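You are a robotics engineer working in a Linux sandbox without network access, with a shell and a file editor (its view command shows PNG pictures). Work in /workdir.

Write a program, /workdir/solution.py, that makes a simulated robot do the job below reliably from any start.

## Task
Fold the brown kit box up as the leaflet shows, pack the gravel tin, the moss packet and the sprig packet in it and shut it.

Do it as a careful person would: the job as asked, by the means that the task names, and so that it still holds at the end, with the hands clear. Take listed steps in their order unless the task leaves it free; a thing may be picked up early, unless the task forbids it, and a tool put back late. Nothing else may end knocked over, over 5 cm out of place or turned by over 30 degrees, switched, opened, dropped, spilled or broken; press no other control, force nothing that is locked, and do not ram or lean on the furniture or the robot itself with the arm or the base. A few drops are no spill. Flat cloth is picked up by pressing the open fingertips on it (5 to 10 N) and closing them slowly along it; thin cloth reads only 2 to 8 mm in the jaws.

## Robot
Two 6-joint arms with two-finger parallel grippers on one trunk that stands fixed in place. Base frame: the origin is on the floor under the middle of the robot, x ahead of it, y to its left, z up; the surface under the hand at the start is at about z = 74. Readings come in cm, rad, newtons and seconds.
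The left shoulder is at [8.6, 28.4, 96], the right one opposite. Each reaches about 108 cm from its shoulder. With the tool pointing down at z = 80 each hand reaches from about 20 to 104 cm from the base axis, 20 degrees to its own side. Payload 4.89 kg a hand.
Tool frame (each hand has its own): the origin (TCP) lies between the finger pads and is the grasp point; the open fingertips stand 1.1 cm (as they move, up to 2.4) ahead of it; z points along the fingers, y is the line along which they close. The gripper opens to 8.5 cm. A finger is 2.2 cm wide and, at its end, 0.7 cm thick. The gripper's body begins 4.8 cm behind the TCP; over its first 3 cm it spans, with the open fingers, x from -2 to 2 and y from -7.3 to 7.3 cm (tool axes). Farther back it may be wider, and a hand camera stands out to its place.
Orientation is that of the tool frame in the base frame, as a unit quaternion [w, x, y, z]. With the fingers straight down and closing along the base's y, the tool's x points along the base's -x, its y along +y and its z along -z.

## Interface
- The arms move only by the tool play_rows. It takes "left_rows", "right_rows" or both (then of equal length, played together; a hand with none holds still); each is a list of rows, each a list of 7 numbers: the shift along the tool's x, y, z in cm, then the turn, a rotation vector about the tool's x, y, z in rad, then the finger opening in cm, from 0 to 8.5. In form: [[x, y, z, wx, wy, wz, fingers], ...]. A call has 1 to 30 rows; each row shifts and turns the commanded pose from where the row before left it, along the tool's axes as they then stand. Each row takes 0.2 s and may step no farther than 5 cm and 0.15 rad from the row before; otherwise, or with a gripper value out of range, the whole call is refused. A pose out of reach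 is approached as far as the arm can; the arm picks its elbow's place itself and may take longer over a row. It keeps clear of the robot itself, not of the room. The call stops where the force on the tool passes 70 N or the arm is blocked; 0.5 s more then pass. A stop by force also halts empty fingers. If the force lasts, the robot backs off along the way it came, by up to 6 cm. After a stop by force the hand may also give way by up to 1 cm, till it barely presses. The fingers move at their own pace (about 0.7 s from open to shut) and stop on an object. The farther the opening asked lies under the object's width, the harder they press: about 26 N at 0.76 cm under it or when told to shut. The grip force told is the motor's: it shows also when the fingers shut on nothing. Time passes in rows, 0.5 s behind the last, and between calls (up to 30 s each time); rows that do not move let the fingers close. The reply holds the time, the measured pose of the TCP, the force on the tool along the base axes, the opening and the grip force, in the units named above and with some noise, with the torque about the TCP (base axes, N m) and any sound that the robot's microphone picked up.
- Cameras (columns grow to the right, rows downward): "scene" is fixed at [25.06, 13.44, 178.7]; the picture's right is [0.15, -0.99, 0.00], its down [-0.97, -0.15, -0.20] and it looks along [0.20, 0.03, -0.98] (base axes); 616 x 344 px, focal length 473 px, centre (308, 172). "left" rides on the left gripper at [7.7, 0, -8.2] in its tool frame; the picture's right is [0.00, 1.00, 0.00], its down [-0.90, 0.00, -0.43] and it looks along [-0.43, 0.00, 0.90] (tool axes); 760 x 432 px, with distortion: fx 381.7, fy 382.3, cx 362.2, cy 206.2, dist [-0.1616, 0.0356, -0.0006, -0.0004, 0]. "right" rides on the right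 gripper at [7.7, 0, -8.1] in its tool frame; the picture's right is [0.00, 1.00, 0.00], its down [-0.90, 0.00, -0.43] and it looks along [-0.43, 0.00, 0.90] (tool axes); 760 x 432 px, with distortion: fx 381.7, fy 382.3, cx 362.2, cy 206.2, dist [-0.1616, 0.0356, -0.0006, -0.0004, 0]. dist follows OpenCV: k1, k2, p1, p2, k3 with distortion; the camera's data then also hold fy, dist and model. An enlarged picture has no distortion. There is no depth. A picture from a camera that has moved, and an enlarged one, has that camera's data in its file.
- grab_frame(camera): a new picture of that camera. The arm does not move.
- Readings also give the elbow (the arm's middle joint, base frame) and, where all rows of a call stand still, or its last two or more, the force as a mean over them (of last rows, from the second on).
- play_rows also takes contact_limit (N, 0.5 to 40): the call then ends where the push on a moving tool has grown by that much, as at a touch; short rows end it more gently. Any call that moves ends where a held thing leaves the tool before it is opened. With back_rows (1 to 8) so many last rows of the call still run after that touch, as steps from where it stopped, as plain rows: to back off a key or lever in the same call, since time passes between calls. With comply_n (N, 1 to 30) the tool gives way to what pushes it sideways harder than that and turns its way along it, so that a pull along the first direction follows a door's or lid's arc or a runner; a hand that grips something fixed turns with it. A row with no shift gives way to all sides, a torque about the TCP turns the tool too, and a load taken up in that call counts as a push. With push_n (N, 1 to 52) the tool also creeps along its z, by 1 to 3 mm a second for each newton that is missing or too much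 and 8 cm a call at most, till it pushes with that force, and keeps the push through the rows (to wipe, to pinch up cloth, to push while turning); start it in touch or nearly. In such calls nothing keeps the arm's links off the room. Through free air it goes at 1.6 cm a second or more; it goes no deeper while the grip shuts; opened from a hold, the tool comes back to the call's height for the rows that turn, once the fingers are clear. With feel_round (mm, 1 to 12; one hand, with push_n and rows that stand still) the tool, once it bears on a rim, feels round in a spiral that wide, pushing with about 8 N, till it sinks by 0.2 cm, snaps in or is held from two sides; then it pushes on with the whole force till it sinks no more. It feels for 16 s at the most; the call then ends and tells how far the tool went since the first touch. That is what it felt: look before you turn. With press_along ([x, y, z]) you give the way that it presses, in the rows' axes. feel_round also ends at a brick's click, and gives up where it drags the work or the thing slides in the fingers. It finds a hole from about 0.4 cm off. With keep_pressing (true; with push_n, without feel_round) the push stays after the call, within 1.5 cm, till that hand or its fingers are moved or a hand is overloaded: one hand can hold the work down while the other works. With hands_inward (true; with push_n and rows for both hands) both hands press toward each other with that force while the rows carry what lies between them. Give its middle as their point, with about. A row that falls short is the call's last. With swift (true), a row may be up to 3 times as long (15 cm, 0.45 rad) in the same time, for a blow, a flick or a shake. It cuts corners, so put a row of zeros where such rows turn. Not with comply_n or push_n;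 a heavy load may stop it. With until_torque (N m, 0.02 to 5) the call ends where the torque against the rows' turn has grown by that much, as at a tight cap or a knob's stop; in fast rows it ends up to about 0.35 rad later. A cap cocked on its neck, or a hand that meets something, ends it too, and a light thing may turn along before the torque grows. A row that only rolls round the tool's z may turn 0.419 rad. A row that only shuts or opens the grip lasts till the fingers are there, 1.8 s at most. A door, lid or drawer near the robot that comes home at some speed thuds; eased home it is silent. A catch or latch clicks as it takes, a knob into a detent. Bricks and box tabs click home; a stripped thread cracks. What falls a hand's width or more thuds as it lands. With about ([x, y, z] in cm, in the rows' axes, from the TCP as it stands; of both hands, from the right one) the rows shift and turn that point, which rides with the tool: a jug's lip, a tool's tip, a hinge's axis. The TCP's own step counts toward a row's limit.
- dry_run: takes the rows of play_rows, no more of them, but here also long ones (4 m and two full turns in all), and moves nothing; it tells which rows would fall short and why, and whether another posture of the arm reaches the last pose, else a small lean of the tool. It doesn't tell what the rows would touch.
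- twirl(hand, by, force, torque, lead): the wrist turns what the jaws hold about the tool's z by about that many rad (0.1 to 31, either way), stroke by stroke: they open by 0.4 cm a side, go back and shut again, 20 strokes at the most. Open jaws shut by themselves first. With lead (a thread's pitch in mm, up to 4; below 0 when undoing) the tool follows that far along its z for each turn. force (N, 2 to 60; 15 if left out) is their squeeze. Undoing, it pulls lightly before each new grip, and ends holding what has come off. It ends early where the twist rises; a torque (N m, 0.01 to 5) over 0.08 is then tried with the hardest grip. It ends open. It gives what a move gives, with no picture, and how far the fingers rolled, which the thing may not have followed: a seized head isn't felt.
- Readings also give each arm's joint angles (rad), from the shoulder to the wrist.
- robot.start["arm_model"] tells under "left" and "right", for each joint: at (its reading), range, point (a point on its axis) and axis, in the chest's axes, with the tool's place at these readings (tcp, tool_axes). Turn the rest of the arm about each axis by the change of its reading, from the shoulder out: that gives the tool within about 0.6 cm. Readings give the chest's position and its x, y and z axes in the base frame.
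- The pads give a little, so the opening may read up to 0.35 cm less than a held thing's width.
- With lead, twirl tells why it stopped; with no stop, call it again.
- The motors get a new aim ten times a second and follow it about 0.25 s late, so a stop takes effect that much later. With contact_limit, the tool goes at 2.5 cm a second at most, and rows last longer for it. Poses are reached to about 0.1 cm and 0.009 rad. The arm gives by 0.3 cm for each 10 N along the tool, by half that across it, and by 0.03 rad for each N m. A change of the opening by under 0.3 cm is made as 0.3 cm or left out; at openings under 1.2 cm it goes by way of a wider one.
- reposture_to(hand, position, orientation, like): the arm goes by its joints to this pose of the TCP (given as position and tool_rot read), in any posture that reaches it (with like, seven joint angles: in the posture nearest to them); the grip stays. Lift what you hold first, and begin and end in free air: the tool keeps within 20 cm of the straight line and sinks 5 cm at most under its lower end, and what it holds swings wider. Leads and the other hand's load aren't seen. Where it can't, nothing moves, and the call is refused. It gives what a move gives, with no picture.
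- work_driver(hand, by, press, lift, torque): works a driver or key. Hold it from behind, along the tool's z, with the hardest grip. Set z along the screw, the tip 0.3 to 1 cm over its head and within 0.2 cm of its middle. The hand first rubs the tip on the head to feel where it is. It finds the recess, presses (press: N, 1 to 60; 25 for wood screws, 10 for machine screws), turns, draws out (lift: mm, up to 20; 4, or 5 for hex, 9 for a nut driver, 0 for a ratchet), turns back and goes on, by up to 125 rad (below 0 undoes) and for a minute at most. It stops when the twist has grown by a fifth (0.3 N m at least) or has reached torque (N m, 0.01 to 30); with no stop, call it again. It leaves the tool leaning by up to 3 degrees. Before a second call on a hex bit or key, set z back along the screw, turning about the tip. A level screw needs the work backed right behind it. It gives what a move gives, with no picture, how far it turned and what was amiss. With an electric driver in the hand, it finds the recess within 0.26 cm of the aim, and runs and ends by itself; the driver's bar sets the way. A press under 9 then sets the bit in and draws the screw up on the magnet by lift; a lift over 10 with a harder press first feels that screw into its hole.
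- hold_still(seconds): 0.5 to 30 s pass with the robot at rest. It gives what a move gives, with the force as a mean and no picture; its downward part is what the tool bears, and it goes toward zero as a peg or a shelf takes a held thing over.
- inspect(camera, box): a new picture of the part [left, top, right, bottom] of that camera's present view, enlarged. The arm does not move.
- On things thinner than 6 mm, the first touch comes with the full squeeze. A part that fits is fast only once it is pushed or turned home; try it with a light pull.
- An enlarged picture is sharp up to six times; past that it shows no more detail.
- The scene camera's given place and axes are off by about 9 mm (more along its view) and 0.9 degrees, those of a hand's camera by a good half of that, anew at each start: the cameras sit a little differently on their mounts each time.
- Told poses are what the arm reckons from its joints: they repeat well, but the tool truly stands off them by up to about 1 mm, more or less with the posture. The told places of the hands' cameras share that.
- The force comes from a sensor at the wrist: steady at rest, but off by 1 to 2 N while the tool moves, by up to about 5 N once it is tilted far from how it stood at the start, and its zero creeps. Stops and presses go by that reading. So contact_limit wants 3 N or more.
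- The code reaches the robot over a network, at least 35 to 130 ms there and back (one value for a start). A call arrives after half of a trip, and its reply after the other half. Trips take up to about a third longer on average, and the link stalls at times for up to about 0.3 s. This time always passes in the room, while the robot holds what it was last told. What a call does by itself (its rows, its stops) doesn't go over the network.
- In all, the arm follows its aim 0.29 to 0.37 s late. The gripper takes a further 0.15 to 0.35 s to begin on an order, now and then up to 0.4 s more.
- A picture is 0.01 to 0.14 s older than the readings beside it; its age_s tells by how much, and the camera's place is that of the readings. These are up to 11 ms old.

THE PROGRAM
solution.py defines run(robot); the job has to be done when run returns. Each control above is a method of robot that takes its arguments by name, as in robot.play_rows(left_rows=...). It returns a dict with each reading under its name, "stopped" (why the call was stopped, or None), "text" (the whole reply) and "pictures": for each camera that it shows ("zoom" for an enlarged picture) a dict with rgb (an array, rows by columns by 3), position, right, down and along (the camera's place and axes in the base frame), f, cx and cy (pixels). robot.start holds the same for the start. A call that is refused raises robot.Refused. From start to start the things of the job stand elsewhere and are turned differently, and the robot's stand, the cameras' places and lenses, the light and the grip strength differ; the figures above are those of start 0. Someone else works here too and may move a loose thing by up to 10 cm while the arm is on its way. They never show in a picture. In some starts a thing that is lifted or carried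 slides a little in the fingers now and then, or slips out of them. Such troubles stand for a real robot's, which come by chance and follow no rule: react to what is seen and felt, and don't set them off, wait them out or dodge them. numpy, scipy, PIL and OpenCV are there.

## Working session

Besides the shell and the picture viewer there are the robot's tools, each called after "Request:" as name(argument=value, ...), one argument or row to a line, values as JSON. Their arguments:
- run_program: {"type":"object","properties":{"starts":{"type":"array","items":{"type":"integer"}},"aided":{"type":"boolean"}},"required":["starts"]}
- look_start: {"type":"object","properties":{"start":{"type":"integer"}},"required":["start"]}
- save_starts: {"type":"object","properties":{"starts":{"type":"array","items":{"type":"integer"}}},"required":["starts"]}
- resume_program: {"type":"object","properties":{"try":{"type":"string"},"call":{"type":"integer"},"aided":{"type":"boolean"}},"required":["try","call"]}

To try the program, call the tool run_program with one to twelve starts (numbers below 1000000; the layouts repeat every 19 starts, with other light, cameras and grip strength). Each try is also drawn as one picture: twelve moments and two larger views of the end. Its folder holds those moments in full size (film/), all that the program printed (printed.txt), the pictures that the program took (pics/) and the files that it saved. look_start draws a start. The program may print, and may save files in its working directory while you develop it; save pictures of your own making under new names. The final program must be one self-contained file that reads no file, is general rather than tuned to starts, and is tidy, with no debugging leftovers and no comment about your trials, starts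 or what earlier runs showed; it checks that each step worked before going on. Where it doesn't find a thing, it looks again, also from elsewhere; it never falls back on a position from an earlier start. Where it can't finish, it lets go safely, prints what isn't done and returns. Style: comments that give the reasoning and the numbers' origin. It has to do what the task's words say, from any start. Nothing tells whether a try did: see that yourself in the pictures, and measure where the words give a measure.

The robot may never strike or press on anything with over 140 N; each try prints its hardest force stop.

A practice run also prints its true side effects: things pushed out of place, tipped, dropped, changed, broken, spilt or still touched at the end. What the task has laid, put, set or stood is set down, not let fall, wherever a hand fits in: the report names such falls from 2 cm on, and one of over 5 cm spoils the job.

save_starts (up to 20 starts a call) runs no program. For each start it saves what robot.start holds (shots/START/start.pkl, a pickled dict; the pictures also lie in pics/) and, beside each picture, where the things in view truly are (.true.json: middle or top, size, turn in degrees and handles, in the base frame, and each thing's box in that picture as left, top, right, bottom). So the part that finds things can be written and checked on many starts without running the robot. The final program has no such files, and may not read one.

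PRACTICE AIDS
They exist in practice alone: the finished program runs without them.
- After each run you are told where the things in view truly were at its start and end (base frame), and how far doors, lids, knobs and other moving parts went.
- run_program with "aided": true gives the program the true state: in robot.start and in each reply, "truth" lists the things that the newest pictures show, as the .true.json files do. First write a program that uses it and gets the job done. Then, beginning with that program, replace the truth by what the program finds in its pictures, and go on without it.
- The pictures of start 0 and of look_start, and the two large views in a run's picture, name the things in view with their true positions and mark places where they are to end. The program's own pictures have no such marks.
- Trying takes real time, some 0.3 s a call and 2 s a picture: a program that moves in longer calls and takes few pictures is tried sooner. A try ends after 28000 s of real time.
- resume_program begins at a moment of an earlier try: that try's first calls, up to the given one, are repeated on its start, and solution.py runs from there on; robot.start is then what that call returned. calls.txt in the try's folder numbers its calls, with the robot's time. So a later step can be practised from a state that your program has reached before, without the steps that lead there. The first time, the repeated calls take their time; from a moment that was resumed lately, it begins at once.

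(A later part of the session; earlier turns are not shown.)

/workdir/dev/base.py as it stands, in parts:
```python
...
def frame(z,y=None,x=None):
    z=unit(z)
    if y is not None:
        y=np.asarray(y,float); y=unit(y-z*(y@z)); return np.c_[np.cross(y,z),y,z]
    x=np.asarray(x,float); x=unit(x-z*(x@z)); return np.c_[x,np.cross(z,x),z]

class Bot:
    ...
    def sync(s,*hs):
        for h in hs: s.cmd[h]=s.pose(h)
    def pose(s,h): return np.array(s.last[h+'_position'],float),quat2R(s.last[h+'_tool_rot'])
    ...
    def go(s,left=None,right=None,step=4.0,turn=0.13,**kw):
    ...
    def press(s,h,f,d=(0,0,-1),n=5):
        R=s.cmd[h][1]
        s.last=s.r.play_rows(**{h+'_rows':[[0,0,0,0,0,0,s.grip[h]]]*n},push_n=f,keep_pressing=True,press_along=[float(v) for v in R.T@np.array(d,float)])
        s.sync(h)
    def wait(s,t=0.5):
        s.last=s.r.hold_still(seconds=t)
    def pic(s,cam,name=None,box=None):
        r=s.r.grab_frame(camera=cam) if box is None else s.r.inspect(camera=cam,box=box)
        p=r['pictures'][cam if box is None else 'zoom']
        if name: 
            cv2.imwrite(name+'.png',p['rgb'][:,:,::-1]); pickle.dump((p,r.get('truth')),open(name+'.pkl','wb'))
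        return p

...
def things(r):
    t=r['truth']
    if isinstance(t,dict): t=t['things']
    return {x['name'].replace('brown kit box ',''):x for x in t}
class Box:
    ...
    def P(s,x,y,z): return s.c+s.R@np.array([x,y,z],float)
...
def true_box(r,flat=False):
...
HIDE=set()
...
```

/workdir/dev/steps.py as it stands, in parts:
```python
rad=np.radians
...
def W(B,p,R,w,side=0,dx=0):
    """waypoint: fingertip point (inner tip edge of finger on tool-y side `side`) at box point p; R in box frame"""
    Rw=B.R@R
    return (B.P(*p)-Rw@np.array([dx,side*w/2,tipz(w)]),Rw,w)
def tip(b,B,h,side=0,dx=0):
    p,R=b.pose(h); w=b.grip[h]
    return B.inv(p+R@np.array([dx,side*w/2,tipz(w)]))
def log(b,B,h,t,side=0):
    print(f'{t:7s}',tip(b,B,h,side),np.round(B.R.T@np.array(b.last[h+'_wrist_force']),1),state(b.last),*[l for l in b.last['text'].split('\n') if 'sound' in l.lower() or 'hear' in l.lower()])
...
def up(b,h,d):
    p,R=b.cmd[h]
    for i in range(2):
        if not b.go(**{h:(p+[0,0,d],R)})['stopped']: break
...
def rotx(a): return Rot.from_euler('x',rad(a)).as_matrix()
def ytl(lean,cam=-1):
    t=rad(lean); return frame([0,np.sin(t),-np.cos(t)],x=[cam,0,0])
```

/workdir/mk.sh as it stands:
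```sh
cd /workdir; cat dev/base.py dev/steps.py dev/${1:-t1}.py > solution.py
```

```bash
cd /workdir && cat >> dev/steps.py <<'E'
def pinch(b,B,h,p,R):
    p=np.array(p,float)
    b.go(**{h:[W(B,p-9*R[:,2],R,3)]}); b.sync(h)
    b.go(**{h:[W(B,p,R,3)]+[W(B,p,R,0)]*4}); log(b,B,h,'pinch'); print(b.last[h+'_grip_width'])
def unpinch(b,h,d=9):
    p,R=b.cmd[h]
    b.go(**{h:[(p,R,3)]*4}); b.sync(h); p,R=b.cmd[h]
    b.go(**{h:(p-d*R[:,2],R,3)})
def fresh(b):
    b.pic('scene'); b.wait(); return true_box(b.last)
def ry(lean): # closing line along x, leaning toward -y for lean>0, camera on the low side
    t=rad(lean); return frame([0,np.sin(t),-np.cos(t)],x=[0,-np.sign(lean),0])
E
cat > dev/t2.py <<'E'
def run(robot):
    HIDE.update('LFE RFE WT'.split())
    b=Bot(robot); B=fresh(b)
    up(b,'right',10); b.sync('right')
    R=ry(28); p=np.array([-9.15,1,2.6]); pinch(b,B,'right',p,R)
    L=ytl(-35)
    b.go(left=[W(B,(0,36,14),L,0),W(B,(0,41,8),L,0),W(B,(0,41,1),L,0)])
    piv=np.array([0,-9.8,0])
    tl=lambda a:W(B,piv+rotx(a)@(p-piv),rotx(a)@R,0)
    b.go(right=[tl(a) for a in(2,4,6,8)],step=0.5); log(b,B,'right',f't'); print(things(b.last)['lid flap']['centre'])
    b.go(left=W(B,(0,35.6,1.5),L,0),step=1); log(b,B,'left','under')
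    def arc(a):
        r=np.interp(a,(30,60,115),(26,24,19))
        n=np.array([0,np.sin(rad(a)),-np.cos(rad(a))])
        return W(B,np.array([0,9.65+r*np.cos(rad(a)),0.15+r*np.sin(rad(a))])+0.8*n,ytl(-np.interp(a,(20,50),(35,45))),0)
    b.go(left=[arc(8),arc(12)],right=[tl(4),tl(0)],step=1); log(b,B,'left','down'); log(b,B,'right','')
    for a in range(20,121,20):
        b.go(left=[arc(a-k) for k in((15,10,5,0) if a>20 else (5,0))],step=1.5); log(b,B,'left',f'a{a}')
    b.wait(5)
    b.go(left=[arc(a) for a in range(115,39,-5)],step=2.5); log(b,B,'left',f'back')
    b.go(left=W(B,(0,38,18),L,0)); b.pic('scene','s20'); b.wait(); log(b,B,'left',f'free')
    unpinch(b,'right'); B=fresh(b)
    V=frame([0,0,-1],x=[-1,0,0]); O=Box((0,0),0)
    b.go(right=W(B,(0,-15,16),V,8.5)); B=fresh(b); T=things(b.last)
    for name,wd,spot,turn in (('moss packet',4.5,(-4,-1.5),0),('sprig packet',4,(3.5,-1.5),0),('gravel tin',5.3,(0,5),0)):
        t=T[name]; c=t['centre']; a=(t['yaw']+90)%180-90 if name!='gravel tin' else 0
        I=Box(c,rad(a))
        b.go(right=[W(I,(0,0,10),V,wd+2.5),W(I,(0,0,0.9),V,wd+2.5)]); b.sync('right')
        b.wait(1); F0=np.array(b.last['right_wrist_force'])
        p,R=b.cmd['right']; b.go(right=[(p,R,wd-0.8)]*5)
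        b.go(right=(p+[0,0,7],R),step=2); b.wait(2); print(name,b.last['right_grip_width'],b.last['right_finger_force'],np.array(b.last['right_wrist_force'])-F0)
        spot={'moss packet':(-3.9,-2.6),'sprig packet':(3.7,-2.6),'gravel tin':(0,3.8)}[name]
        Rp=B.R@(V if name!='gravel tin' else frame([0,0,-1],x=[0,-1,0])); q=B.P(*spot,p[2]-74+0.3)
        b.go(right=[(q+[0,0,6.7],Rp)]); b.go(right=[(q+[0,0,0.05],Rp)],step=1.5); log(b,B,'right','put')
        b.go(right=[(q+[0,0,0.05],Rp,wd+1.0)]*4); log(b,B,'right','open'); b.go(right=(q+[0,0,9],Rp))
    b.go(right=W(B,(0,-15,16),V,8.5)); b.pic('scene','s21'); b.pic('right','s22')
E
sh mk.sh t2
```

```text
(no output)
```

Request:
resume_program(
  try="035_start0",
  call=168,
  aided=true,
)

```text
start 0: the program crashed; ended at 407 s after 45 calls; force stops 0; side effects: none; picture: runs/041_start0/film.png
truly, at the start (base frame, cm): brown kit box middle [42.5, 22.5, 74.1], turned -8.0 degrees; gravel tin middle [48.6, -15.0, 75.0], turned -128.0 degrees; brown kit box inside top [42.5, 22.7, 74.3], turned -8.0 degrees; moss packet middle [36.6, -18.9, 75.0], turned 28.0 degrees; sprig packet middle [67.0, -2.5, 75.0], turned -123.0 degrees; leaflet middle [77.9, 28.3, 87.3], turned -91.0 degrees; brown kit box right lid wing middle [56.8, 45.1, 74.1], turned to 0.0 degrees (shut 90.0, open 0.0); brown kit box right back ear middle [56.0, 32.9, 74.1], turned to 0.0 degrees (shut 90.0, open 0.0); brown kit box lid middle [46.0, 46.4, 74.1], turned to 0.0 degrees (shut 90.0, open 0.0); brown kit box back wall middle [44.3, 34.7, 74.1], turned to -0.0 degrees (shut 90.0, open 0.0); brown kit box right side middle [54.2, 20.8, 74.1], turned to 0.0 degrees (shut 90.0, open 0.0); brown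 kit box lid flap middle [47.7, 57.6, 74.1], turned to 0.0 degrees (shut 90.0, open 0.0); brown kit box right front ear middle [52.4, 8.6, 74.1], turned to -0.0 degrees (shut 90.0, open 0.0); brown kit box left lid wing middle [35.4, 48.3, 74.1], turned to 0.0 degrees (shut 90.0, open 0.0); brown kit box left back ear middle [32.6, 36.4, 74.1], turned to 0.0 degrees (shut 90.0, open 0.0); brown kit box inner wall middle [39.8, 4.4, 74.1], turned to -0.0 degrees (shut 90.0, open 0.0)
truly, at the end (base frame, cm): brown kit box middle [42.2, 22.8, 74.1], turned -9.0 degrees; gravel tin middle [48.6, -15.0, 75.0], turned -128.0 degrees; brown kit box inside top [42.2, 23.0, 74.3], turned -9.0 degrees; moss packet middle [37.7, 21.0, 75.3], turned -9.0 degrees; sprig packet middle [45.7, 19.7, 76.3], turned 171.0 degrees; brown kit box wall top middle [40.8, 13.6, 79.4], turned to 93.7 degrees (shut 90.0, open 0.0); brown kit box right side middle [51.3, 21.4, 76.8], turned to 89.6 degrees (shut 90.0, open 0.0); brown kit box inner wall middle [40.8, 14.0, 76.8], turned to 85.5 degrees (shut 90.0, open 0.0); brown kit box front wall middle [40.7, 13.3, 76.8], turned to 89.5 degrees (shut 90.0, open 0.0); brown kit box right back ear middle [49.9, 31.4, 76.8], turned to 83.4 degrees (shut 90.0, open 0.0); brown kit box lid flap middle [45.9, 46.0, 93.6], turned to 1.5 degrees (shut 90.0, open 0.0); brown kit box left side middle [33.2, 24.3, 76.8], turned to 89.6 degrees (shut 90.0, open 0.0); brown kit box left back ear middle [37.5, 33.4, 76.8], turned to 82.8 degrees (shut 90.0, open 0.0); brown kit box back wall middle [44.1, 35.0, 74.6], turned to 8.7 degrees (shut 90.0, open 0.0); brown kit box lid middle [45.1, 41.4, 83.3], turned to 56.4 degrees (shut 90.0, open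 0.0); brown kit box right lid wing middle [55.8, 39.8, 83.6], turned to 0.9 degrees (shut 90.0, open 0.0)
truly, parts that move: brown kit box right lid wing turns from 90 (shut) to 0 (open) degrees: 0 at the start, 0 to 0.9 on the way, 0.9 at the end; brown kit box right back ear turns from 90 (shut) to 0 (open) degrees: 0 at the start, 0 to 83.7 on the way, 83.4 at the end; brown kit box lid turns from 90 (shut) to 0 (open) degrees: 0 at the start, -1.5 to 111 on the way, 56.4 at the end; brown kit box back wall turns from 90 (shut) to 0 (open) degrees: -0 at the start, -2.8 to 26.1 on the way, 8.7 at the end; brown kit box right side turns from 90 (shut) to 0 (open) degrees: 0 at the start, 0 to 89.9 on the way, 89.6 at the end; brown kit box lid flap turns from 90 (shut) to 0 (open) degrees: 0 at the start, 0 to 2.9 on the way, 1.5 at the end; brown kit box right front ear turns from 90 (shut) to 0 (open) degrees: -0 at the start, -0 to -0 on the way, -0 at the end; brown kit box left lid wing turns from 90 (shut) to 0 (open) degrees: 0 at the start, 0 to 0 on the way, -0 at the end
LBE=83 RBE=83 FW=90 IW=86 BW=-3 LID=-2 RW=1 | [42.2, 22.7, 75.5] -8 t8
[47.4, 57.7, 78.5]
under   [ 0.   35.92  1.76] [2.  9.5 0.1] LS=90 LBE=83 RBE=83 FW=90 IW=86 BW=-0 LID=1 RW=1 FL=1 | [42.0, 22.3, 75.3] -9 t7
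down    [-0.09 35.27  4.88] [-0.1  1.2 -1.9] LS=90 LBE=83 RBE=83 FW=90 IW=86 BW=10 LID=10 RW=1 FL=2 | [42.2, 22.8, 74.2] -9 t0
        [-9.24  0.99  2.7 ] [ 0.6 -1.1  0.2] LS=90 LBE=83 RBE=83 FW=90 IW=86 BW=10 LID=10 RW=1 FL=2 | [42.2, 22.8, 74.2] -9 t0
a20     [-0.04 34.44  8.4 ] [-0.3  1.8 -1.7] LS=90 LBE=83 RBE=83 FW=90 IW=86 BW=14 LID=13 RW=1 FL=2 | [42.2, 22.8, 74.2] -9 t0
a40     [-0.02 29.65 15.89] [-0.2  2.2 -2.1] LS=90 LBE=83 RBE=83 FW=90 IW=86 BW=24 LID=22 RW=1 FL=3 | [42.2, 22.8, 74.2] -9 t0
a60     [ 0.01 22.43 20.55] [-0.8  2.2 -1.4] LS=90 LBE=84 RBE=84 FW=90 IW=86 BW=26 LID=42 RW=1 FL=3 | [42.2, 22.8, 74.2] -9 t0
a80     [ 0.07 14.29 21.85] [-0.6  2.  -1.7] LS=90 LBE=84 RBE=84 FW=90 IW=86 BW=26 LID=65 RW=1 FL=2 | [42.2, 22.8, 74.2] -9 t0
a100    [ 0.05  6.95 20.36] [-0.5  1.4 -1.1] LS=90 LBE=84 RBE=84 FW=90 IW=86 BW=25 LID=88 RW=1 FL=2 | [42.2, 22.8, 74.2] -9 t0
a120    [ 0.06  0.88 16.99] [-0.1  1.5 -1.1] LS=90 LBE=83 RBE=83 FW=90 IW=86 BW=23 LID=110 RW=1 FL=2 | [42.2, 22.8, 74.2] -9 t0
back    [-0.01 29.55 15.82] [-0.9  1.  -1. ] LS=90 LBE=83 RBE=83 FW=90 IW=86 BW=9 LID=57 RW=1 FL=2 | [42.2, 22.8, 74.2] -9 t0
free    [ 0.   37.99 18.12] [-0.4  1.3 -0.7] LS=90 RS=90 LBE=83 RBE=83 FW=90 IW=86 BW=9 LID=57 FL=2 | [42.2, 22.8, 74.2] -9 t0
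moss packet 4.44 20.4 [-0.1  0.1 -0.3]
put     [-4.05 -2.54  0.61] [-0.5 -0.6 -0.2] LS=90 RS=90 LBE=83 RBE=83 FW=90 IW=86 BW=9 LID=56 RW=1 FL=2 | [42.2, 22.8, 74.1] -9 t0
open    [-4.05 -2.54  0.88] [-0.5 -0.7  0.1] LS=90 RS=90 LBE=83 RBE=83 FW=90 IW=86 BW=9 LID=56 RW=1 FL=2 | [42.2, 22.8, 74.1] -9 t0
sprig packet 3.91 20.6 [-0.3 -0.1 -0.8]
put     [ 3.79 -2.57  1.39] [-1.4 -4.  16.2] LS=90 RS=90 LBE=83 RBE=83 FW=90 IW=86 BW=9 LID=56 RW=1 FL=2 | [42.2, 22.8, 74.1] -9 t0
open    [ 3.79 -2.57  1.62] [-0.4 -0.7  0.1] LS=90 RS=90 LBE=83 RBE=83 FW=90 IW=86 BW=9 LID=56 RW=1 FL=2 | [42.2, 22.8, 74.1] -9 t0
Traceback (most recent call last):
  File "solution.py", line 317, in run
    t=T[name]; c=t['centre']; a=(t['yaw']+90)%180-90 if name!='gravel tin' else 0
      ~^^^^^^
KeyError: 'gravel tin'
```

```bash
cd /workdir
cat > dev/t2.py <<'E'
def run(robot):
    HIDE.update('LFE RFE WT'.split())
    b=Bot(robot); B=fresh(b)
    up(b,'right',10); b.sync('right'); V=frame([0,0,-1],x=[-1,0,0])
    b.go(right=W(B,(0,-40,20),V,8.5))
    t=rad(45); R=frame([0,np.sin(t),-np.cos(t)],x=[0,1,0]); p=np.array([9.15,7.2,1.9])
    b.go(left=W(B,(9,5,14),R,3))
    pinch(b,B,'left',p,R)
    piv=np.array([0,9.65,0.15])
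    tl=lambda a:W(B,piv+rotx(-a)@(p-piv)-[0,0,0.1],rotx(-a)@R,0)
    for a in range(15,91,15):
        b.go(left=[tl(a-k) for k in(10,5,0)],step=0.5); log(b,B,'left',f'a{a}'); print(b.last['left_moment'])
    b.pic('scene','s0'); b.wait(5)
    for a in range(60,-1,-30):
        b.go(left=[tl(a+k) for k in(25,20,15,10,5,0)],step=0.5); log(b,B,'left',f'a{a}')
    unpinch(b,'left'); B=fresh(b); log(b,B,'left',f'end')
E
sh mk.sh t2
```

```text
(no output)
```

Request:
resume_program(
  try="035_start0",
  call=168,
  aided=true,
)

```text
start 0: the program ran to its end; ended at 356 s after 22 calls; force stops 0; side effects: none; picture: runs/042_start0/film.png
truly, at the start (base frame, cm): brown kit box middle [42.5, 22.5, 74.1], turned -8.0 degrees; gravel tin middle [48.6, -15.0, 75.0], turned -128.0 degrees; brown kit box inside top [42.5, 22.7, 74.3], turned -8.0 degrees; moss packet middle [36.6, -18.9, 75.0], turned 28.0 degrees; sprig packet middle [67.0, -2.5, 75.0], turned -123.0 degrees; leaflet middle [77.9, 28.3, 87.3], turned -91.0 degrees; brown kit box right lid wing middle [56.8, 45.1, 74.1], turned to 0.0 degrees (shut 90.0, open 0.0); brown kit box right back ear middle [56.0, 32.9, 74.1], turned to 0.0 degrees (shut 90.0, open 0.0); brown kit box lid middle [46.0, 46.4, 74.1], turned to 0.0 degrees (shut 90.0, open 0.0); brown kit box back wall middle [44.3, 34.7, 74.1], turned to -0.0 degrees (shut 90.0, open 0.0); brown kit box right side middle [54.2, 20.8, 74.1], turned to 0.0 degrees (shut 90.0, open 0.0); brown kit box lid flap middle [47.7, 57.6, 74.1], turned to 0.0 degrees (shut 90.0, open 0.0); brown kit box right front ear middle [52.4, 8.6, 74.1], turned to -0.0 degrees (shut 90.0, open 0.0); brown kit box left lid wing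 middle [35.4, 48.3, 74.1], turned to 0.0 degrees (shut 90.0, open 0.0); brown kit box left back ear middle [32.6, 36.4, 74.1], turned to 0.0 degrees (shut 90.0, open 0.0); brown kit box inner wall middle [39.8, 4.4, 74.1], turned to -0.0 degrees (shut 90.0, open 0.0)
truly, at the end (base frame, cm): brown kit box middle [42.2, 23.0, 74.1], turned -9.0 degrees; gravel tin middle [48.6, -15.0, 75.0], turned -128.0 degrees; brown kit box inside top [42.3, 23.2, 74.3], turned -9.0 degrees; moss packet middle [36.6, -18.9, 75.0], turned 28.0 degrees; sprig packet middle [67.0, -2.5, 75.0], turned -123.0 degrees; brown kit box right side middle [51.3, 21.6, 76.8], turned to 89.6 degrees (shut 90.0, open 0.0); brown kit box right back ear middle [49.9, 31.6, 76.8], turned to 84.5 degrees (shut 90.0, open 0.0); brown kit box wall top middle [40.8, 13.8, 79.4], turned to 93.0 degrees (shut 90.0, open 0.0); brown kit box inner wall middle [40.8, 14.2, 76.8], turned to 86.3 degrees (shut 90.0, open 0.0); brown kit box front wall middle [40.7, 13.5, 76.8], turned to 89.5 degrees (shut 90.0, open 0.0); brown kit box back wall middle [44.1, 34.9, 75.5], turned to 30.4 degrees (shut 90.0, open 0.0); brown kit box left side middle [33.2, 24.5, 76.8], turned to 89.5 degrees (shut 90.0, open 0.0); brown kit box left back ear middle [37.5, 33.5, 76.8], turned to 84.4 degrees (shut 90.0, open 0.0); brown kit box right lid wing middle [56.4, 43.7, 81.5], turned to 0.9 degrees (shut 90.0, open 0.0); brown kit box lid middle [45.7, 45.0, 81.3], turned to -1.4 degrees (shut 90.0, open 0.0); leaflet middle [77.9, 28.3, 87.3], turned -91.0 degrees
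truly, parts that move: brown kit box right lid wing turns from 90 (shut) to 0 (open) degrees: 0 at the start, 0 to 0.9 on the way, 0.9 at the end; brown kit box right back ear turns from 90 (shut) to 0 (open) degrees: 0 at the start, 0 to 89.5 on the way, 84.5 at the end; brown kit box lid turns from 90 (shut) to 0 (open) degrees: 0 at the start, -1.4 to 1.7 on the way, -1.4 at the end; brown kit box back wall turns from 90 (shut) to 0 (open) degrees: -0 at the start, -0 to 88.4 on the way, 30.4 at the end; brown kit box right side turns from 90 (shut) to 0 (open) degrees: 0 at the start, 0 to 89.9 on the way, 89.6 at the end; brown kit box lid flap turns from 90 (shut) to 0 (open) degrees: 0 at the start, 0 to 0.1 on the way, 0.1 at the end; brown kit box right front ear turns from 90 (shut) to 0 (open) degrees: -0 at the start, -0 to -0 on the way, -0 at the end; brown kit box left lid wing turns from 90 (shut) to 0 (open) degrees: 0 at the start, 0 to 0 on the way, 0 at the end
pinch   [9.1  7.15 1.82] [ 0.5 -1.2  1. ] LS=90 RS=90 LBE=83 RBE=83 FW=90 IW=86 RW=1 | [42.1, 22.9, 74.1] -9 t0
0.32
a15     [9.09 7.68 2.46] [ 0.2 -1.   2.9] LS=90 RS=90 LBE=83 RBE=83 FW=90 IW=86 BW=14 LID=1 RW=1 | [42.2, 23.2, 76.6] -9 t14
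[0.35, 0.07, 0.11]
a30     [9.13 8.35 2.96] [ 0.3 -1.   5.3] LS=89 RS=90 LBE=83 RBE=84 FW=90 IW=86 BW=26 LID=2 RW=1 | [42.4, 24.1, 78.9] -9 t28
[0.29, 0.12, 0.03]
a45     [9.14 9.15 3.09] [ 1.6 -1.1  2.4] LS=89 RS=90 LBE=86 RBE=86 FW=90 IW=86 BW=42 RW=1 | [42.7, 25.6, 80.7] -8 t43
[0.25, 0.13, 0.02]
a60     [9.14 9.9  3.17] [-0.2 -1.9  5. ] LS=90 RS=90 LBE=87 RBE=87 FW=90 IW=86 BW=57 RW=1 | [43.0, 27.4, 82.3] -8 t57
[0.02, 0.07, -0.02]
a75     [ 9.12 10.65  3.03] [-0.5 -1.2  5.7] LS=90 RS=90 LBE=88 RBE=88 FW=90 IW=86 BW=73 RW=1 | [43.3, 29.7, 83.4] -8 t73
[-0.31, 0.06, -0.05]
a90     [ 9.09 11.36  2.7 ] [-2.   0.1  8.2] LS=90 RS=90 LBE=90 RBE=90 FW=90 IW=86 BW=88 RW=1 | [43.6, 32.2, 83.8] -8 t88
[-0.56, 0.06, -0.03]
a60     [9.14 9.99 3.17] [-0.8  1.1  4.3] LS=90 RS=90 LBE=87 RBE=88 FW=90 IW=86 BW=58 RW=1 | [43.0, 27.5, 82.3] -8 t58
a30     [9.12 8.49 2.81] [-0.3  0.1  1.4] LS=90 RS=90 LBE=85 RBE=85 FW=90 IW=86 BW=32 LID=-1 RW=1 | [42.4, 24.2, 78.6] -8 t28
a0      [9.16 7.26 1.83] [0.2 0.4 2.9] LS=90 RS=90 LBE=84 RBE=84 FW=90 IW=86 BW=30 LID=-1 RW=1 | [42.2, 23.1, 74.1] -9 t0
end     [9.14 0.76 8.21] [ 0.8 -0.5  0.3] LS=90 RS=90 LBE=84 RBE=84 FW=90 IW=86 BW=30 LID=-1 RW=1 | [42.2, 23.0, 74.1] -9 t0
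```

```bash
cd /workdir
cat > dev/t2.py <<'E'
def run(robot):
    HIDE.update('LFE RFE WT LS RS FW IW LBE RBE'.split())
    b=Bot(robot); B=fresh(b); V=frame([0,0,-1],x=[-1,0,0]); O=Box((0,0),0)
    b.go(left=W(O,(50,55,25),V,8.5))
    T={'moss packet':dict(centre=[36.6,-18.9],yaw=28),'sprig packet':dict(centre=[67,-2.5],yaw=-123),'gravel tin':dict(centre=[48.6,-15],yaw=0)}
    for name,wd,spot in (('moss packet',4.5,(-3.2,-2.8)),('gravel tin',5.3,(4.4,-2.8)),('sprig packet',4,(0,4))):
        t=T[name]; c=t['centre']; a=(t['yaw']+90)%180-90
        I=Box(c,rad(a))
        b.go(right=[W(I,(0,0,10),V,wd+2.5),W(I,(0,0,0.9),V,wd+2.5)]); b.sync('right')
        b.wait(2); F0=np.array(b.last['right_wrist_force'])
        p,R=b.cmd['right']; b.go(right=[(p,R,wd-0.8)]*5)
        b.go(right=(p+[0,0,7],R),step=2); b.wait(2); print(name,b.last['right_grip_width'],b.last['right_finger_force'],np.array(b.last['right_wrist_force'])-F0)
        Rp=B.R@V; q=B.P(*spot,p[2]-74+0.3)
        b.go(right=[(q+[0,0,6.7],Rp)]); b.go(right=[(q+[0,0,0.05],Rp)],step=1.5); log(b,B,'right','put')
        b.go(right=[(q+[0,0,0.05],Rp,wd+1.0)]*4); log(b,B,'right','open'); b.go(right=(q+[0,0,9],Rp))
    B=fresh(b)
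    p=np.array([0,-9.32,2.6]); pinch(b,B,'right',p,V)
    G=Box((42,-8),0)
    b.go(right=W(G,p,V,0),step=2); log(b,G,'right','drag')
    unpinch(b,'right'); B=fresh(b); log(b,B,'right','rel')
    R=ry(20)
    b.go(right=W(B,(0,19,13),R,5)); b.pic('scene','s0')
    for z in (6,4,2,0.8): b.go(right=W(B,(0,21-z/4,z),R,5),step=1); log(b,B,'right',f'z{z}')
    b.go(right=W(B,(0,21,-0.2),R,5),step=0.15,contact_limit=6); b.press('right',40); log(b,B,'right','held')
    b.pic('scene','s1'); B=fresh(b)
E
sh mk.sh t2; tail -1 runs/042_start0/calls.txt
```

```text
190 356.3 s hold_still
```

Request:
resume_program(
  try="042_start0",
  call=190,
  aided=true,
)

```text
start 0: the program ran to its end; ended at 446 s after 50 calls; force stops 0; side effects: refill lid is still touched; picture: runs/043_start0/film.png
truly, at the start (base frame, cm): brown kit box middle [42.5, 22.5, 74.1], turned -8.0 degrees; gravel tin middle [48.6, -15.0, 75.0], turned -128.0 degrees; brown kit box inside top [42.5, 22.7, 74.3], turned -8.0 degrees; moss packet middle [36.6, -18.9, 75.0], turned 28.0 degrees; sprig packet middle [67.0, -2.5, 75.0], turned -123.0 degrees; leaflet middle [77.9, 28.3, 87.3], turned -91.0 degrees; brown kit box right lid wing middle [56.8, 45.1, 74.1], turned to 0.0 degrees (shut 90.0, open 0.0); brown kit box right back ear middle [56.0, 32.9, 74.1], turned to 0.0 degrees (shut 90.0, open 0.0); brown kit box lid middle [46.0, 46.4, 74.1], turned to 0.0 degrees (shut 90.0, open 0.0); brown kit box back wall middle [44.3, 34.7, 74.1], turned to -0.0 degrees (shut 90.0, open 0.0); brown kit box right side middle [54.2, 20.8, 74.1], turned to 0.0 degrees (shut 90.0, open 0.0); brown kit box lid flap middle [47.7, 57.6, 74.1], turned to 0.0 degrees (shut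 90.0, open 0.0); brown kit box right front ear middle [52.4, 8.6, 74.1], turned to -0.0 degrees (shut 90.0, open 0.0); brown kit box left lid wing middle [35.4, 48.3, 74.1], turned to 0.0 degrees (shut 90.0, open 0.0); brown kit box left back ear middle [32.6, 36.4, 74.1], turned to 0.0 degrees (shut 90.0, open 0.0); brown kit box inner wall middle [39.8, 4.4, 74.1], turned to -0.0 degrees (shut 90.0, open 0.0)
truly, at the end (base frame, cm): brown kit box middle [42.1, -8.0, 74.1], turned 0.0 degrees; gravel tin middle [46.5, -10.8, 75.3], turned -128.0 degrees; brown kit box inside top [42.1, -7.9, 74.3], turned 0.0 degrees; sprig packet middle [42.1, -4.2, 75.3], turned 180.0 degrees; brown kit box lid middle [42.1, 16.1, 74.1], turned to 0.1 degrees (shut 90.0, open 0.0); brown kit box back wall middle [42.1, 4.3, 74.1], turned to -0.1 degrees (shut 90.0, open 0.0); brown kit box right lid wing middle [52.8, 16.5, 74.2], turned to 0.9 degrees (shut 90.0, open 0.0); brown kit box left lid wing middle [31.3, 16.4, 74.2], turned to 0.3 degrees (shut 90.0, open 0.0); brown kit box right back ear middle [48.3, 1.6, 76.8], turned to 83.4 degrees (shut 90.0, open 0.0); brown kit box left back ear middle [35.8, 1.6, 76.8], turned to 82.9 degrees (shut 90.0, open 0.0); brown kit box lid flap middle [42.0, 27.4, 74.2], turned to 0.3 degrees (shut 90.0, open 0.0); brown kit box right side middle [51.3, -8.0, 76.8], turned to 89.5 degrees (shut 90.0, open 0.0); brown kit box left side middle [32.9, -8.1, 76.8], turned to 89.5 degrees (shut 90.0, open 0.0); brown kit box inner wall middle [42.1, -17.0, 76.8], turned to 88.2 degrees (shut 90.0, open 0.0); brown kit box wall top middle [42.1, -17.4, 79.4], turned to 91.1 degrees (shut 90.0, open 0.0); brown kit box front wall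 middle [42.1, -17.7, 76.8], turned to 89.5 degrees (shut 90.0, open 0.0)
truly, parts that move: brown kit box right lid wing turns from 90 (shut) to 0 (open) degrees: 0 at the start, 0 to 0.9 on the way, 0.9 at the end; brown kit box right back ear turns from 90 (shut) to 0 (open) degrees: 0 at the start, 0 to 89.5 on the way, 83.4 at the end; brown kit box lid turns from 90 (shut) to 0 (open) degrees: 0 at the start, -2.5 to 1.7 on the way, 0.1 at the end; brown kit box back wall turns from 90 (shut) to 0 (open) degrees: -0 at the start, -0.1 to 88.4 on the way, -0.1 at the end; brown kit box right side turns from 90 (shut) to 0 (open) degrees: 0 at the start, 0 to 89.9 on the way, 89.5 at the end; brown kit box lid flap turns from 90 (shut) to 0 (open) degrees: 0 at the start, 0 to 0.3 on the way, 0.3 at the end; brown kit box right front ear turns from 90 (shut) to 0 (open) degrees: -0 at the start, -0 to -0 on the way, -0 at the end; brown kit box left lid wing turns from 90 (shut) to 0 (open) degrees: 0 at the start, 0 to 0.3 on the way, 0.3 at the end
moss packet 4.39 19.8 [ 0.1  0.5 -0.5]
put     [-3.16 -2.78  0.69] [-0.1 -0.4  0. ] BW=30 LID=-1 RW=1 | [42.2, 23.0, 74.1] -9 t0
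open    [-3.17 -2.79  0.96] [-0.1 -0.6  0.2] BW=30 LID=-1 RW=1 | [42.2, 23.0, 74.1] -9 t0
gravel tin 5.29 20.3 [ 0.2 -0.1 -1. ]
put     [ 4.44 -2.69  0.36] [-0.7 -0.7  0.4] BW=30 LID=-1 RW=1 | [42.2, 23.0, 74.1] -9 t0
open    [ 4.44 -2.71  0.71] [-0.8 -0.6  0.3] BW=30 LID=-1 RW=1 | [42.2, 23.0, 74.1] -9 t0
sprig packet 3.91 22.5 [ 0.1 -0.5 -0.2]
put     [-0.04  3.9   0.76] [-0.1 -0.5  0.2] BW=30 LID=-1 RW=1 | [42.2, 23.0, 74.1] -9 t0
open    [-0.04  3.9   0.98] [-0.3 -0.2 -0.1] BW=30 LID=-1 RW=1 | [42.2, 23.0, 74.1] -9 t0
pinch   [-0.04 -9.37  2.62] [-1.1 -0.1  0.6] BW=30 LID=-1 RW=1 | [42.2, 23.0, 74.2] -9 t0
0.97
drag    [ 0.05 -9.36  2.74] [-0.5  0.3 -0.2] BW=30 LID=-2 RW=1 | [42.1, -8.0, 74.2] 0 t0
rel     [-0.01 -9.3  11.82] [-0.1 -0.5 -0.6] BW=30 LID=-2 RW=1 | [42.1, -8.0, 74.1] 0 t0
z6      [ 0.05 19.46  6.18] [-0.1 -0.9  0. ] BW=30 LID=-2 RW=1 | [42.1, -8.0, 74.1] 0 t0
z4      [ 0.08 19.98  4.15] [ 0.1 -1.   0.2] BW=21 LID=-2 RW=1 | [42.1, -8.0, 74.1] 0 t0
z2      [ 0.11 20.52  2.13] [ 0.1 -0.7  0.2] BW=10 LID=-2 RW=1 | [42.1, -8.0, 74.1] 0 t0
z0.8    [ 0.08 20.78  0.95] [ 0.7 -1.5  0.6] BW=3 LID=-2 RW=1 | [42.1, -8.0, 74.1] 0 t0
held    [ 0.16 20.87  0.51] [-4.9 -6.5 40.1] RW=1 | [42.1, -8.0, 74.1] 0 t0
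```

```bash
cd /workdir && cat >> dev/steps.py <<'E'
def fold(b,B,h,hinge,out,L,R0,end,gap=8.5,pre=11,top=70):
    o=np.array([*out,0.]); H=np.array([*hinge,0.]); Z=np.array([0,0,1.])
    side=int(np.sign(R0[:,1]@o))
    def w(r,z,lean=5): return W(B,H+r*o+z*Z,Rot.from_rotvec(np.cross(Z,o)*rad(lean)).as_matrix()@R0,gap,side)
    b.go(**{h:[w(L+0.7,9),w(L+0.7,0.6)]})
    b.go(**{h:w(L+0.7,-0.3)},step=0.1,contact_limit=3)
    z=max(tip(b,B,h,side)[2],-0.08)
    F0=np.array(b.last[h+'_wrist_force'])
    push=lambda:(B.R.T@(np.array(b.last[h+'_wrist_force'])-F0))@o
    r=L-0.5
    b.go(**{h:[w(L+0.6,z-0.15),w(r,z-0.15)]},step=0.2)
    for i in range(3):
        if abs(push()-pre)<1.5: break
        r-=np.clip((pre-push())/24,-0.4,0.4); b.go(**{h:w(r,z-0.15)},step=0.15)
    log(b,B,h,f'pre{r:.2f}',side)
    b.go(**{h:[w(r*np.cos(a),z+r*np.sin(a)) for a in rad(np.linspace(0,top,25)[1:])]},step=0.5); log(b,B,h,'lifted',side)
    a=rad(top)
    b.go(**{h:[w(L*np.cos(a)+0.8,L*np.sin(a)+0.3),w(L+0.5,L*np.sin(a)),w(L+0.5,0.8)]},step=1.5); log(b,B,h,'out',side)
    path=[w(L*np.cos(a)+0.15*np.sin(a),max(0.8,L*np.sin(a)-1.1)) for a in rad(np.arange(30,91,7.5))]
    r=L-1.1
    path+=[w(r*np.cos(a)+0.15*np.sin(a),0.15+r*np.sin(a)-0.15*np.cos(a),np.interp(a,(1.6,2.8),(5,10))) for a in rad(np.linspace(90,end,9)[1:])]
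    b.go(**{h:path},step=1); b.wait(6); log(b,B,h,'over',side)
    b.go(**{h:path[::-1][1:9]+[w(1.5,L-1),w(1.5,9)]},step=1.5); log(b,B,h,'free',side)
E
cat > dev/t2.py <<'E'
def run(robot):
    HIDE.update('LFE RFE WT LS RS FW IW LBE RBE'.split())
    b=Bot(robot); B=fresh(b); V=frame([0,0,-1],x=[-1,0,0]); O=Box((0,0),0)
    b.grip['right']=5; up(b,'right',3); b.sync('right'); R=ry(25)
    b.go(right=W(B,(0,19.5,1.5),R,5)); log(b,B,'right','re')
    b.go(right=W(B,(0,19.5,-0.2),R,5),step=0.15,contact_limit=6); b.press('right',40); log(b,B,'right','held')
    b.go(left=W(B,(0,40,16),V,3)); B=fresh(b)
    fold(b,B,'left',(0,33.25),(0,1),4.45,V,160,gap=3); B=fresh(b)
    Y=frame([0,0,-1],x=[0,1,0])
    b.go(left=W(B,(5,31,12),Y,8.5))
    fold(b,B,'left',(8.67,28),(1,0),4.63,Y,160); B=fresh(b)
    fold(b,B,'left',(-8.67,28),(-1,0),4.63,Y,160); B=fresh(b)
    b.go(left=W(B,(0,45,20),V,8.5)); up(b,'right',12); b.pic('scene','s1'); b.wait(3); log(b,B,'right','end')
E
sh mk.sh t2; tail -1 runs/043_start0/calls.txt
```

```text
240 445.9 s hold_still
```

Request:
resume_program(
  try="043_start0",
  call=240,
  aided=true,
)

```text
start 0: the program ran to its end; ended at 555 s after 48 calls; force stops 0; side effects: none; picture: runs/044_start0/film.png
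truly, at the start (base frame, cm): brown kit box middle [42.5, 22.5, 74.1], turned -8.0 degrees; gravel tin middle [48.6, -15.0, 75.0], turned -128.0 degrees; brown kit box inside top [42.5, 22.7, 74.3], turned -8.0 degrees; moss packet middle [36.6, -18.9, 75.0], turned 28.0 degrees; sprig packet middle [67.0, -2.5, 75.0], turned -123.0 degrees; leaflet middle [77.9, 28.3, 87.3], turned -91.0 degrees; brown kit box right lid wing middle [56.8, 45.1, 74.1], turned to 0.0 degrees (shut 90.0, open 0.0); brown kit box right back ear middle [56.0, 32.9, 74.1], turned to 0.0 degrees (shut 90.0, open 0.0); brown kit box lid middle [46.0, 46.4, 74.1], turned to 0.0 degrees (shut 90.0, open 0.0); brown kit box back wall middle [44.3, 34.7, 74.1], turned to -0.0 degrees (shut 90.0, open 0.0); brown kit box right side middle [54.2, 20.8, 74.1], turned to 0.0 degrees (shut 90.0, open 0.0); brown kit box lid flap middle [47.7, 57.6, 74.1], turned to 0.0 degrees (shut 90.0, open 0.0); brown kit box right front ear middle [52.4, 8.6, 74.1], turned to -0.0 degrees (shut 90.0, open 0.0); brown kit box left lid wing middle [35.4, 48.3, 74.1], turned to 0.0 degrees (shut 90.0, open 0.0); brown kit box left back ear middle [32.6, 36.4, 74.1], turned to 0.0 degrees (shut 90.0, open 0.0); brown kit box inner wall middle [39.8, 4.4, 74.1], turned to -0.0 degrees (shut 90.0, open 0.0)
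truly, at the end (base frame, cm): brown kit box middle [42.2, -8.0, 74.1], turned 0.0 degrees; moss packet middle [39.0, -10.8, 75.3], turned 0.0 degrees; sprig packet middle [42.3, -4.1, 75.3], turned 179.0 degrees; brown kit box lid middle [42.2, 16.1, 74.2], turned to -0.2 degrees (shut 90.0, open 0.0); brown kit box back wall middle [42.2, 4.3, 74.2], turned to 0.2 degrees (shut 90.0, open 0.0); brown kit box left back ear middle [35.9, 1.7, 76.8], turned to 82.8 degrees (shut 90.0, open 0.0); brown kit box right back ear middle [48.5, 1.6, 76.8], turned to 83.3 degrees (shut 90.0, open 0.0); brown kit box left lid wing middle [33.6, 16.5, 76.2], turned to 91.9 degrees (shut 90.0, open 0.0); brown kit box right lid wing middle [50.9, 16.5, 76.2], turned to 92.0 degrees (shut 90.0, open 0.0); brown kit box lid flap middle [42.3, 25.1, 76.4], turned to 93.3 degrees (shut 90.0, open 0.0); brown kit box left side middle [33.0, -8.0, 76.8], turned to 89.3 degrees (shut 90.0, open 0.0); brown kit box right side middle [51.4, -8.0, 76.8], turned to 89.3 degrees (shut 90.0, open 0.0); brown kit box wall top middle [42.2, -17.4, 79.4], turned to 90.9 degrees (shut 90.0, open 0.0); brown kit box inner wall middle [42.2, -17.0, 76.8], turned to 88.3 degrees (shut 90.0, open 0.0); leaflet middle [77.9, 28.3, 87.3], turned -91.0 degrees
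truly, parts that move: brown kit box right lid wing turns from 90 (shut) to 0 (open) degrees: 0 at the start, 0 to 156.3 on the way, 92 at the end; brown kit box right back ear turns from 90 (shut) to 0 (open) degrees: 0 at the start, 0 to 84.5 on the way, 83.3 at the end; brown kit box lid turns from 90 (shut) to 0 (open) degrees: 0 at the start, -2.5 to 0.2 on the way, -0.2 at the end; brown kit box back wall turns from 90 (shut) to 0 (open) degrees: -0 at the start, -0.1 to 30.4 on the way, 0.2 at the end; brown kit box right side turns from 90 (shut) to 0 (open) degrees: 0 at the start, 0 to 89.6 on the way, 89.3 at the end; brown kit box lid flap turns from 90 (shut) to 0 (open) degrees: 0 at the start, 0 to 158.5 on the way, 93.3 at the end; brown kit box right front ear turns from 90 (shut) to 0 (open) degrees: -0 at the start, -0 to -0 on the way, -0 at the end; brown kit box left lid wing turns from 90 (shut) to 0 (open) degrees: 0 at the start, 0 to 156.2 on the way, 91.9 at the end
STOPPED stopped in row 1 (right hand): the held thing left the tool; the commanded pose is now the measured one
re      [-0.07 19.52  1.45] [ 0.4 -0.9  0. ] RW=1 | [42.1, -8.0, 74.1] 0 t0
held    [ 0.05 19.57  0.58] [-3.7 -3.5 38.1] RW=1 | [42.1, -8.0, 74.1] 0 t0
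pre3.95 [-0.02 37.64  0.08] [-0.8 11.5  5.9] RW=1 | [42.1, -8.0, 74.1] 0 t0
STOPPED stopped in row 3 (left hand): the held thing left the tool; the commanded pose is now the measured one
lifted  [-0.02 37.68  0.62] [ 1.6  4.7 -0.6] RW=1 FL=7 | [42.1, -8.0, 74.1] 0 t0
out     [-0.06 38.1   0.77] [0.3 0.5 0.3] RW=1 FL=14 | [42.1, -8.0, 74.1] 0 t0
over    [ 0.03 30.13  1.53] [1.8 2.  2.8] RW=1 FL=158 | [42.1, -8.0, 74.1] 0 t0
free    [ 0.05 34.66  9.  ] [ 0.5  1.3 -0.3] RW=1 FL=93 | [42.1, -8.0, 74.1] 0 t0
pre4.03 [13.18 28.06  0.04] [12.3 -0.9  2.1] RW=1 FL=93 | [42.1, -8.0, 74.1] 0 t0
lifted  [10.48 28.08  4.12] [8.6 2.5 6.6] RW=65 FL=93 | [42.2, -8.0, 74.2] 0 t0
out     [13.85 28.03  0.75] [0.3 0.8 0.3] RW=30 FL=93 | [42.2, -8.0, 74.1] 0 t0
over    [ 5.49 28.07  1.62] [0.9 1.4 4.3] RW=156 FL=93 | [42.2, -8.0, 74.2] 0 t0
free    [10.25 28.08  8.97] [0.1 1.2 0.2] RW=92 FL=93 | [42.2, -8.0, 74.1] 0 t0
pre4.03 [-13.07  28.07  -0.33] [-11.    1.8   1.8] RW=92 FL=93 | [42.2, -8.0, 74.2] 0 t0
lifted  [-10.23  28.11   3.72] [-5.8  2.   3.1] LW=69 RW=92 FL=93 | [42.2, -8.0, 74.1] 0 t0
out     [-13.84  28.06   0.78] [0.6 0.9 1. ] LW=32 RW=92 FL=93 | [42.2, -8.0, 74.1] 0 t0
over    [-5.38 28.06  1.59] [-0.1  0.7  4.4] LW=156 RW=92 FL=93 | [42.2, -8.0, 74.2] 0 t0
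free    [-10.14  28.1    8.96] [0.6 1.4 0.2] LW=92 RW=92 FL=93 | [42.2, -8.0, 74.1] 0 t0
STOPPED stopped in row 2 (right hand): the held thing left the tool; the commanded pose is now the measured one
end     [-0.11 19.56 12.57] [ 0.7 -0.8 -0.6] LW=92 RW=92 FL=93 | [42.2, -8.0, 74.1] 0 t0
```

```bash
cd /workdir
cat > dev/t2.py <<'E'
def run(robot):
    HIDE.update('LFE RFE WT IW LBE RBE'.split())
    b=Bot(robot); b.grip['right']=5; B=fresh(b); V=frame([0,0,-1],x=[-1,0,0]); O=Box((0,0),0)
    b.go(right=[W(B,(0,5,14),ry(25),0),W(B,(0,-12,12),ry(30),0)])
    b.go(right=W(B,(0,-8.7,6.8),ry(30),0)); b.go(right=W(B,(0,-8.7,5),ry(30),0),step=0.15,contact_limit=3); b.press('right',10); log(b,B,'right','held')
    p=np.array([0,33.2,2.2]); piv=np.array([0,9.65,0.15]); pinch(b,B,'left',p,V)
    tl=lambda a,k:W(B,piv+rotx(a)@(p-piv),rotx(k)@V,0)
    for a in (15,30,45):
        b.go(left=[tl(a-k,(a-k)) for k in(10,5,0)],step=2); log(b,B,'left',f'a{a}')
    b.wait(5)
    b.go(left=[tl(a,a) for a in(40,35,30,25,20)],step=2); log(b,B,'left',f'a')
    unpinch(b,'left'); B=fresh(b); log(b,B,'left','rel')
E
sh mk.sh t2; tail -1 runs/044_start0/calls.txt
```

```text
288 555.2 s hold_still
```

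Request:
resume_program(
  try="044_start0",
  call=288,
  aided=true,
)

```text
start 0: the program ran to its end; ended at 587 s after 17 calls; force stops 0; side effects: refill roll is still touched; picture: runs/045_start0/film.png
truly, at the start (base frame, cm): brown kit box middle [42.5, 22.5, 74.1], turned -8.0 degrees; gravel tin middle [48.6, -15.0, 75.0], turned -128.0 degrees; brown kit box inside top [42.5, 22.7, 74.3], turned -8.0 degrees; moss packet middle [36.6, -18.9, 75.0], turned 28.0 degrees; sprig packet middle [67.0, -2.5, 75.0], turned -123.0 degrees; leaflet middle [77.9, 28.3, 87.3], turned -91.0 degrees; brown kit box right lid wing middle [56.8, 45.1, 74.1], turned to 0.0 degrees (shut 90.0, open 0.0); brown kit box right back ear middle [56.0, 32.9, 74.1], turned to 0.0 degrees (shut 90.0, open 0.0); brown kit box lid middle [46.0, 46.4, 74.1], turned to 0.0 degrees (shut 90.0, open 0.0); brown kit box back wall middle [44.3, 34.7, 74.1], turned to -0.0 degrees (shut 90.0, open 0.0); brown kit box right side middle [54.2, 20.8, 74.1], turned to 0.0 degrees (shut 90.0, open 0.0); brown kit box lid flap middle [47.7, 57.6, 74.1], turned to 0.0 degrees (shut 90.0, open 0.0); brown kit box right front ear middle [52.4, 8.6, 74.1], turned to -0.0 degrees (shut 90.0, open 0.0); brown kit box left lid wing middle [35.4, 48.3, 74.1], turned to 0.0 degrees (shut 90.0, open 0.0); brown kit box left back ear middle [32.6, 36.4, 74.1], turned to 0.0 degrees (shut 90.0, open 0.0); brown kit box inner wall middle [39.8, 4.4, 74.1], turned to -0.0 degrees (shut 90.0, open 0.0)
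truly, at the end (base frame, cm): brown kit box middle [42.2, -8.0, 74.1], turned 0.0 degrees; gravel tin middle [46.7, -10.7, 75.3], turned -128.0 degrees; brown kit box inside top [42.2, -7.8, 74.3], turned 0.0 degrees; moss packet middle [39.0, -10.8, 75.3], turned 0.0 degrees; sprig packet middle [42.3, -4.1, 75.3], turned 179.0 degrees; brown kit box wall top middle [42.2, -17.3, 79.4], turned to 90.9 degrees (shut 90.0, open 0.0); brown kit box front wall middle [42.2, -17.7, 76.8], turned to 89.7 degrees (shut 90.0, open 0.0); brown kit box inner wall middle [42.2, -16.9, 76.8], turned to 88.3 degrees (shut 90.0, open 0.0); brown kit box left side middle [33.0, -8.0, 76.8], turned to 89.3 degrees (shut 90.0, open 0.0); brown kit box right side middle [51.4, -8.0, 76.8], turned to 89.3 degrees (shut 90.0, open 0.0); brown kit box lid flap middle [42.3, 25.2, 77.0], turned to 90.1 degrees (shut 90.0, open 0.0); brown kit box left lid wing middle [33.6, 16.5, 76.7], turned to 91.9 degrees (shut 90.0, open 0.0); brown kit box right lid wing middle [50.9, 16.4, 76.7], turned to 91.9 degrees (shut 90.0, open 0.0); brown kit box lid middle [42.3, 16.1, 74.6], turned to -1.5 degrees (shut 90.0, open 0.0); brown kit box left back ear middle [36.0, 1.7, 76.8], turned to 82.9 degrees (shut 90.0, open 0.0); brown kit box right back ear middle [48.5, 1.7, 76.8], turned to 83.4 degrees (shut 90.0, open 0.0)
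truly, parts that move: brown kit box right lid wing turns from 90 (shut) to 0 (open) degrees: 0 at the start, 0 to 156.3 on the way, 91.9 at the end; brown kit box right back ear turns from 90 (shut) to 0 (open) degrees: 0 at the start, 0 to 83.4 on the way, 83.4 at the end; brown kit box lid turns from 90 (shut) to 0 (open) degrees: 0 at the start, -1.5 to 5.8 on the way, -1.5 at the end; brown kit box back wall turns from 90 (shut) to 0 (open) degrees: -0 at the start, -0.1 to 40.8 on the way, 2.8 at the end; brown kit box right side turns from 90 (shut) to 0 (open) degrees: 0 at the start, 0 to 89.5 on the way, 89.3 at the end; brown kit box lid flap turns from 90 (shut) to 0 (open) degrees: 0 at the start, 0 to 158.5 on the way, 90.1 at the end; brown kit box right front ear turns from 90 (shut) to 0 (open) degrees: -0 at the start, -0 to -0 on the way, -0 at the end; brown kit box left lid wing turns from 90 (shut) to 0 (open) degrees: 0 at the start, 0 to 156.2 on the way, 91.9 at the end
held    [-0.11 -8.65  6.09] [-1.1 -1.2  9.4] LS=89 RS=89 LW=92 RW=92 FL=93 | [42.2, -8.0, 74.1] 0 t0
pinch   [-0.   33.23  2.21] [0.5 3.1 0.5] LS=89 RS=89 LID=-0 LW=92 RW=92 FL=90 | [42.2, -8.0, 74.1] 0 t0
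0.32
a15     [-0.07 31.88  8.36] [-0.   3.4  1.2] LS=89 RS=89 BW=16 LID=-0 LW=92 RW=92 FL=90 | [42.2, -8.0, 74.1] 0 t0
a30     [-0.03 29.04 13.79] [0.1 1.4 1.1] LS=89 RS=89 BW=27 LID=4 LW=92 RW=92 FL=89 | [42.2, -8.0, 74.1] 0 t0
a45     [-0.03 24.81 18.35] [-0.5  2.7  2.5] LS=89 RS=89 BW=41 LID=6 LW=92 RW=92 FL=89 | [42.2, -8.0, 74.1] 0 t0
a       [ 0.   31.08 10.32] [-0.6  2.3  1.9] LS=89 RS=89 BW=19 LID=1 LW=92 RW=92 FL=90 | [42.2, -8.0, 74.1] 0 t0
rel     [ 0.01 27.88 18.71] [0.9 0.5 1.4] LS=89 RS=89 BW=3 LID=-2 LW=92 RW=92 FL=90 | [42.2, -8.0, 74.1] 0 t0
```

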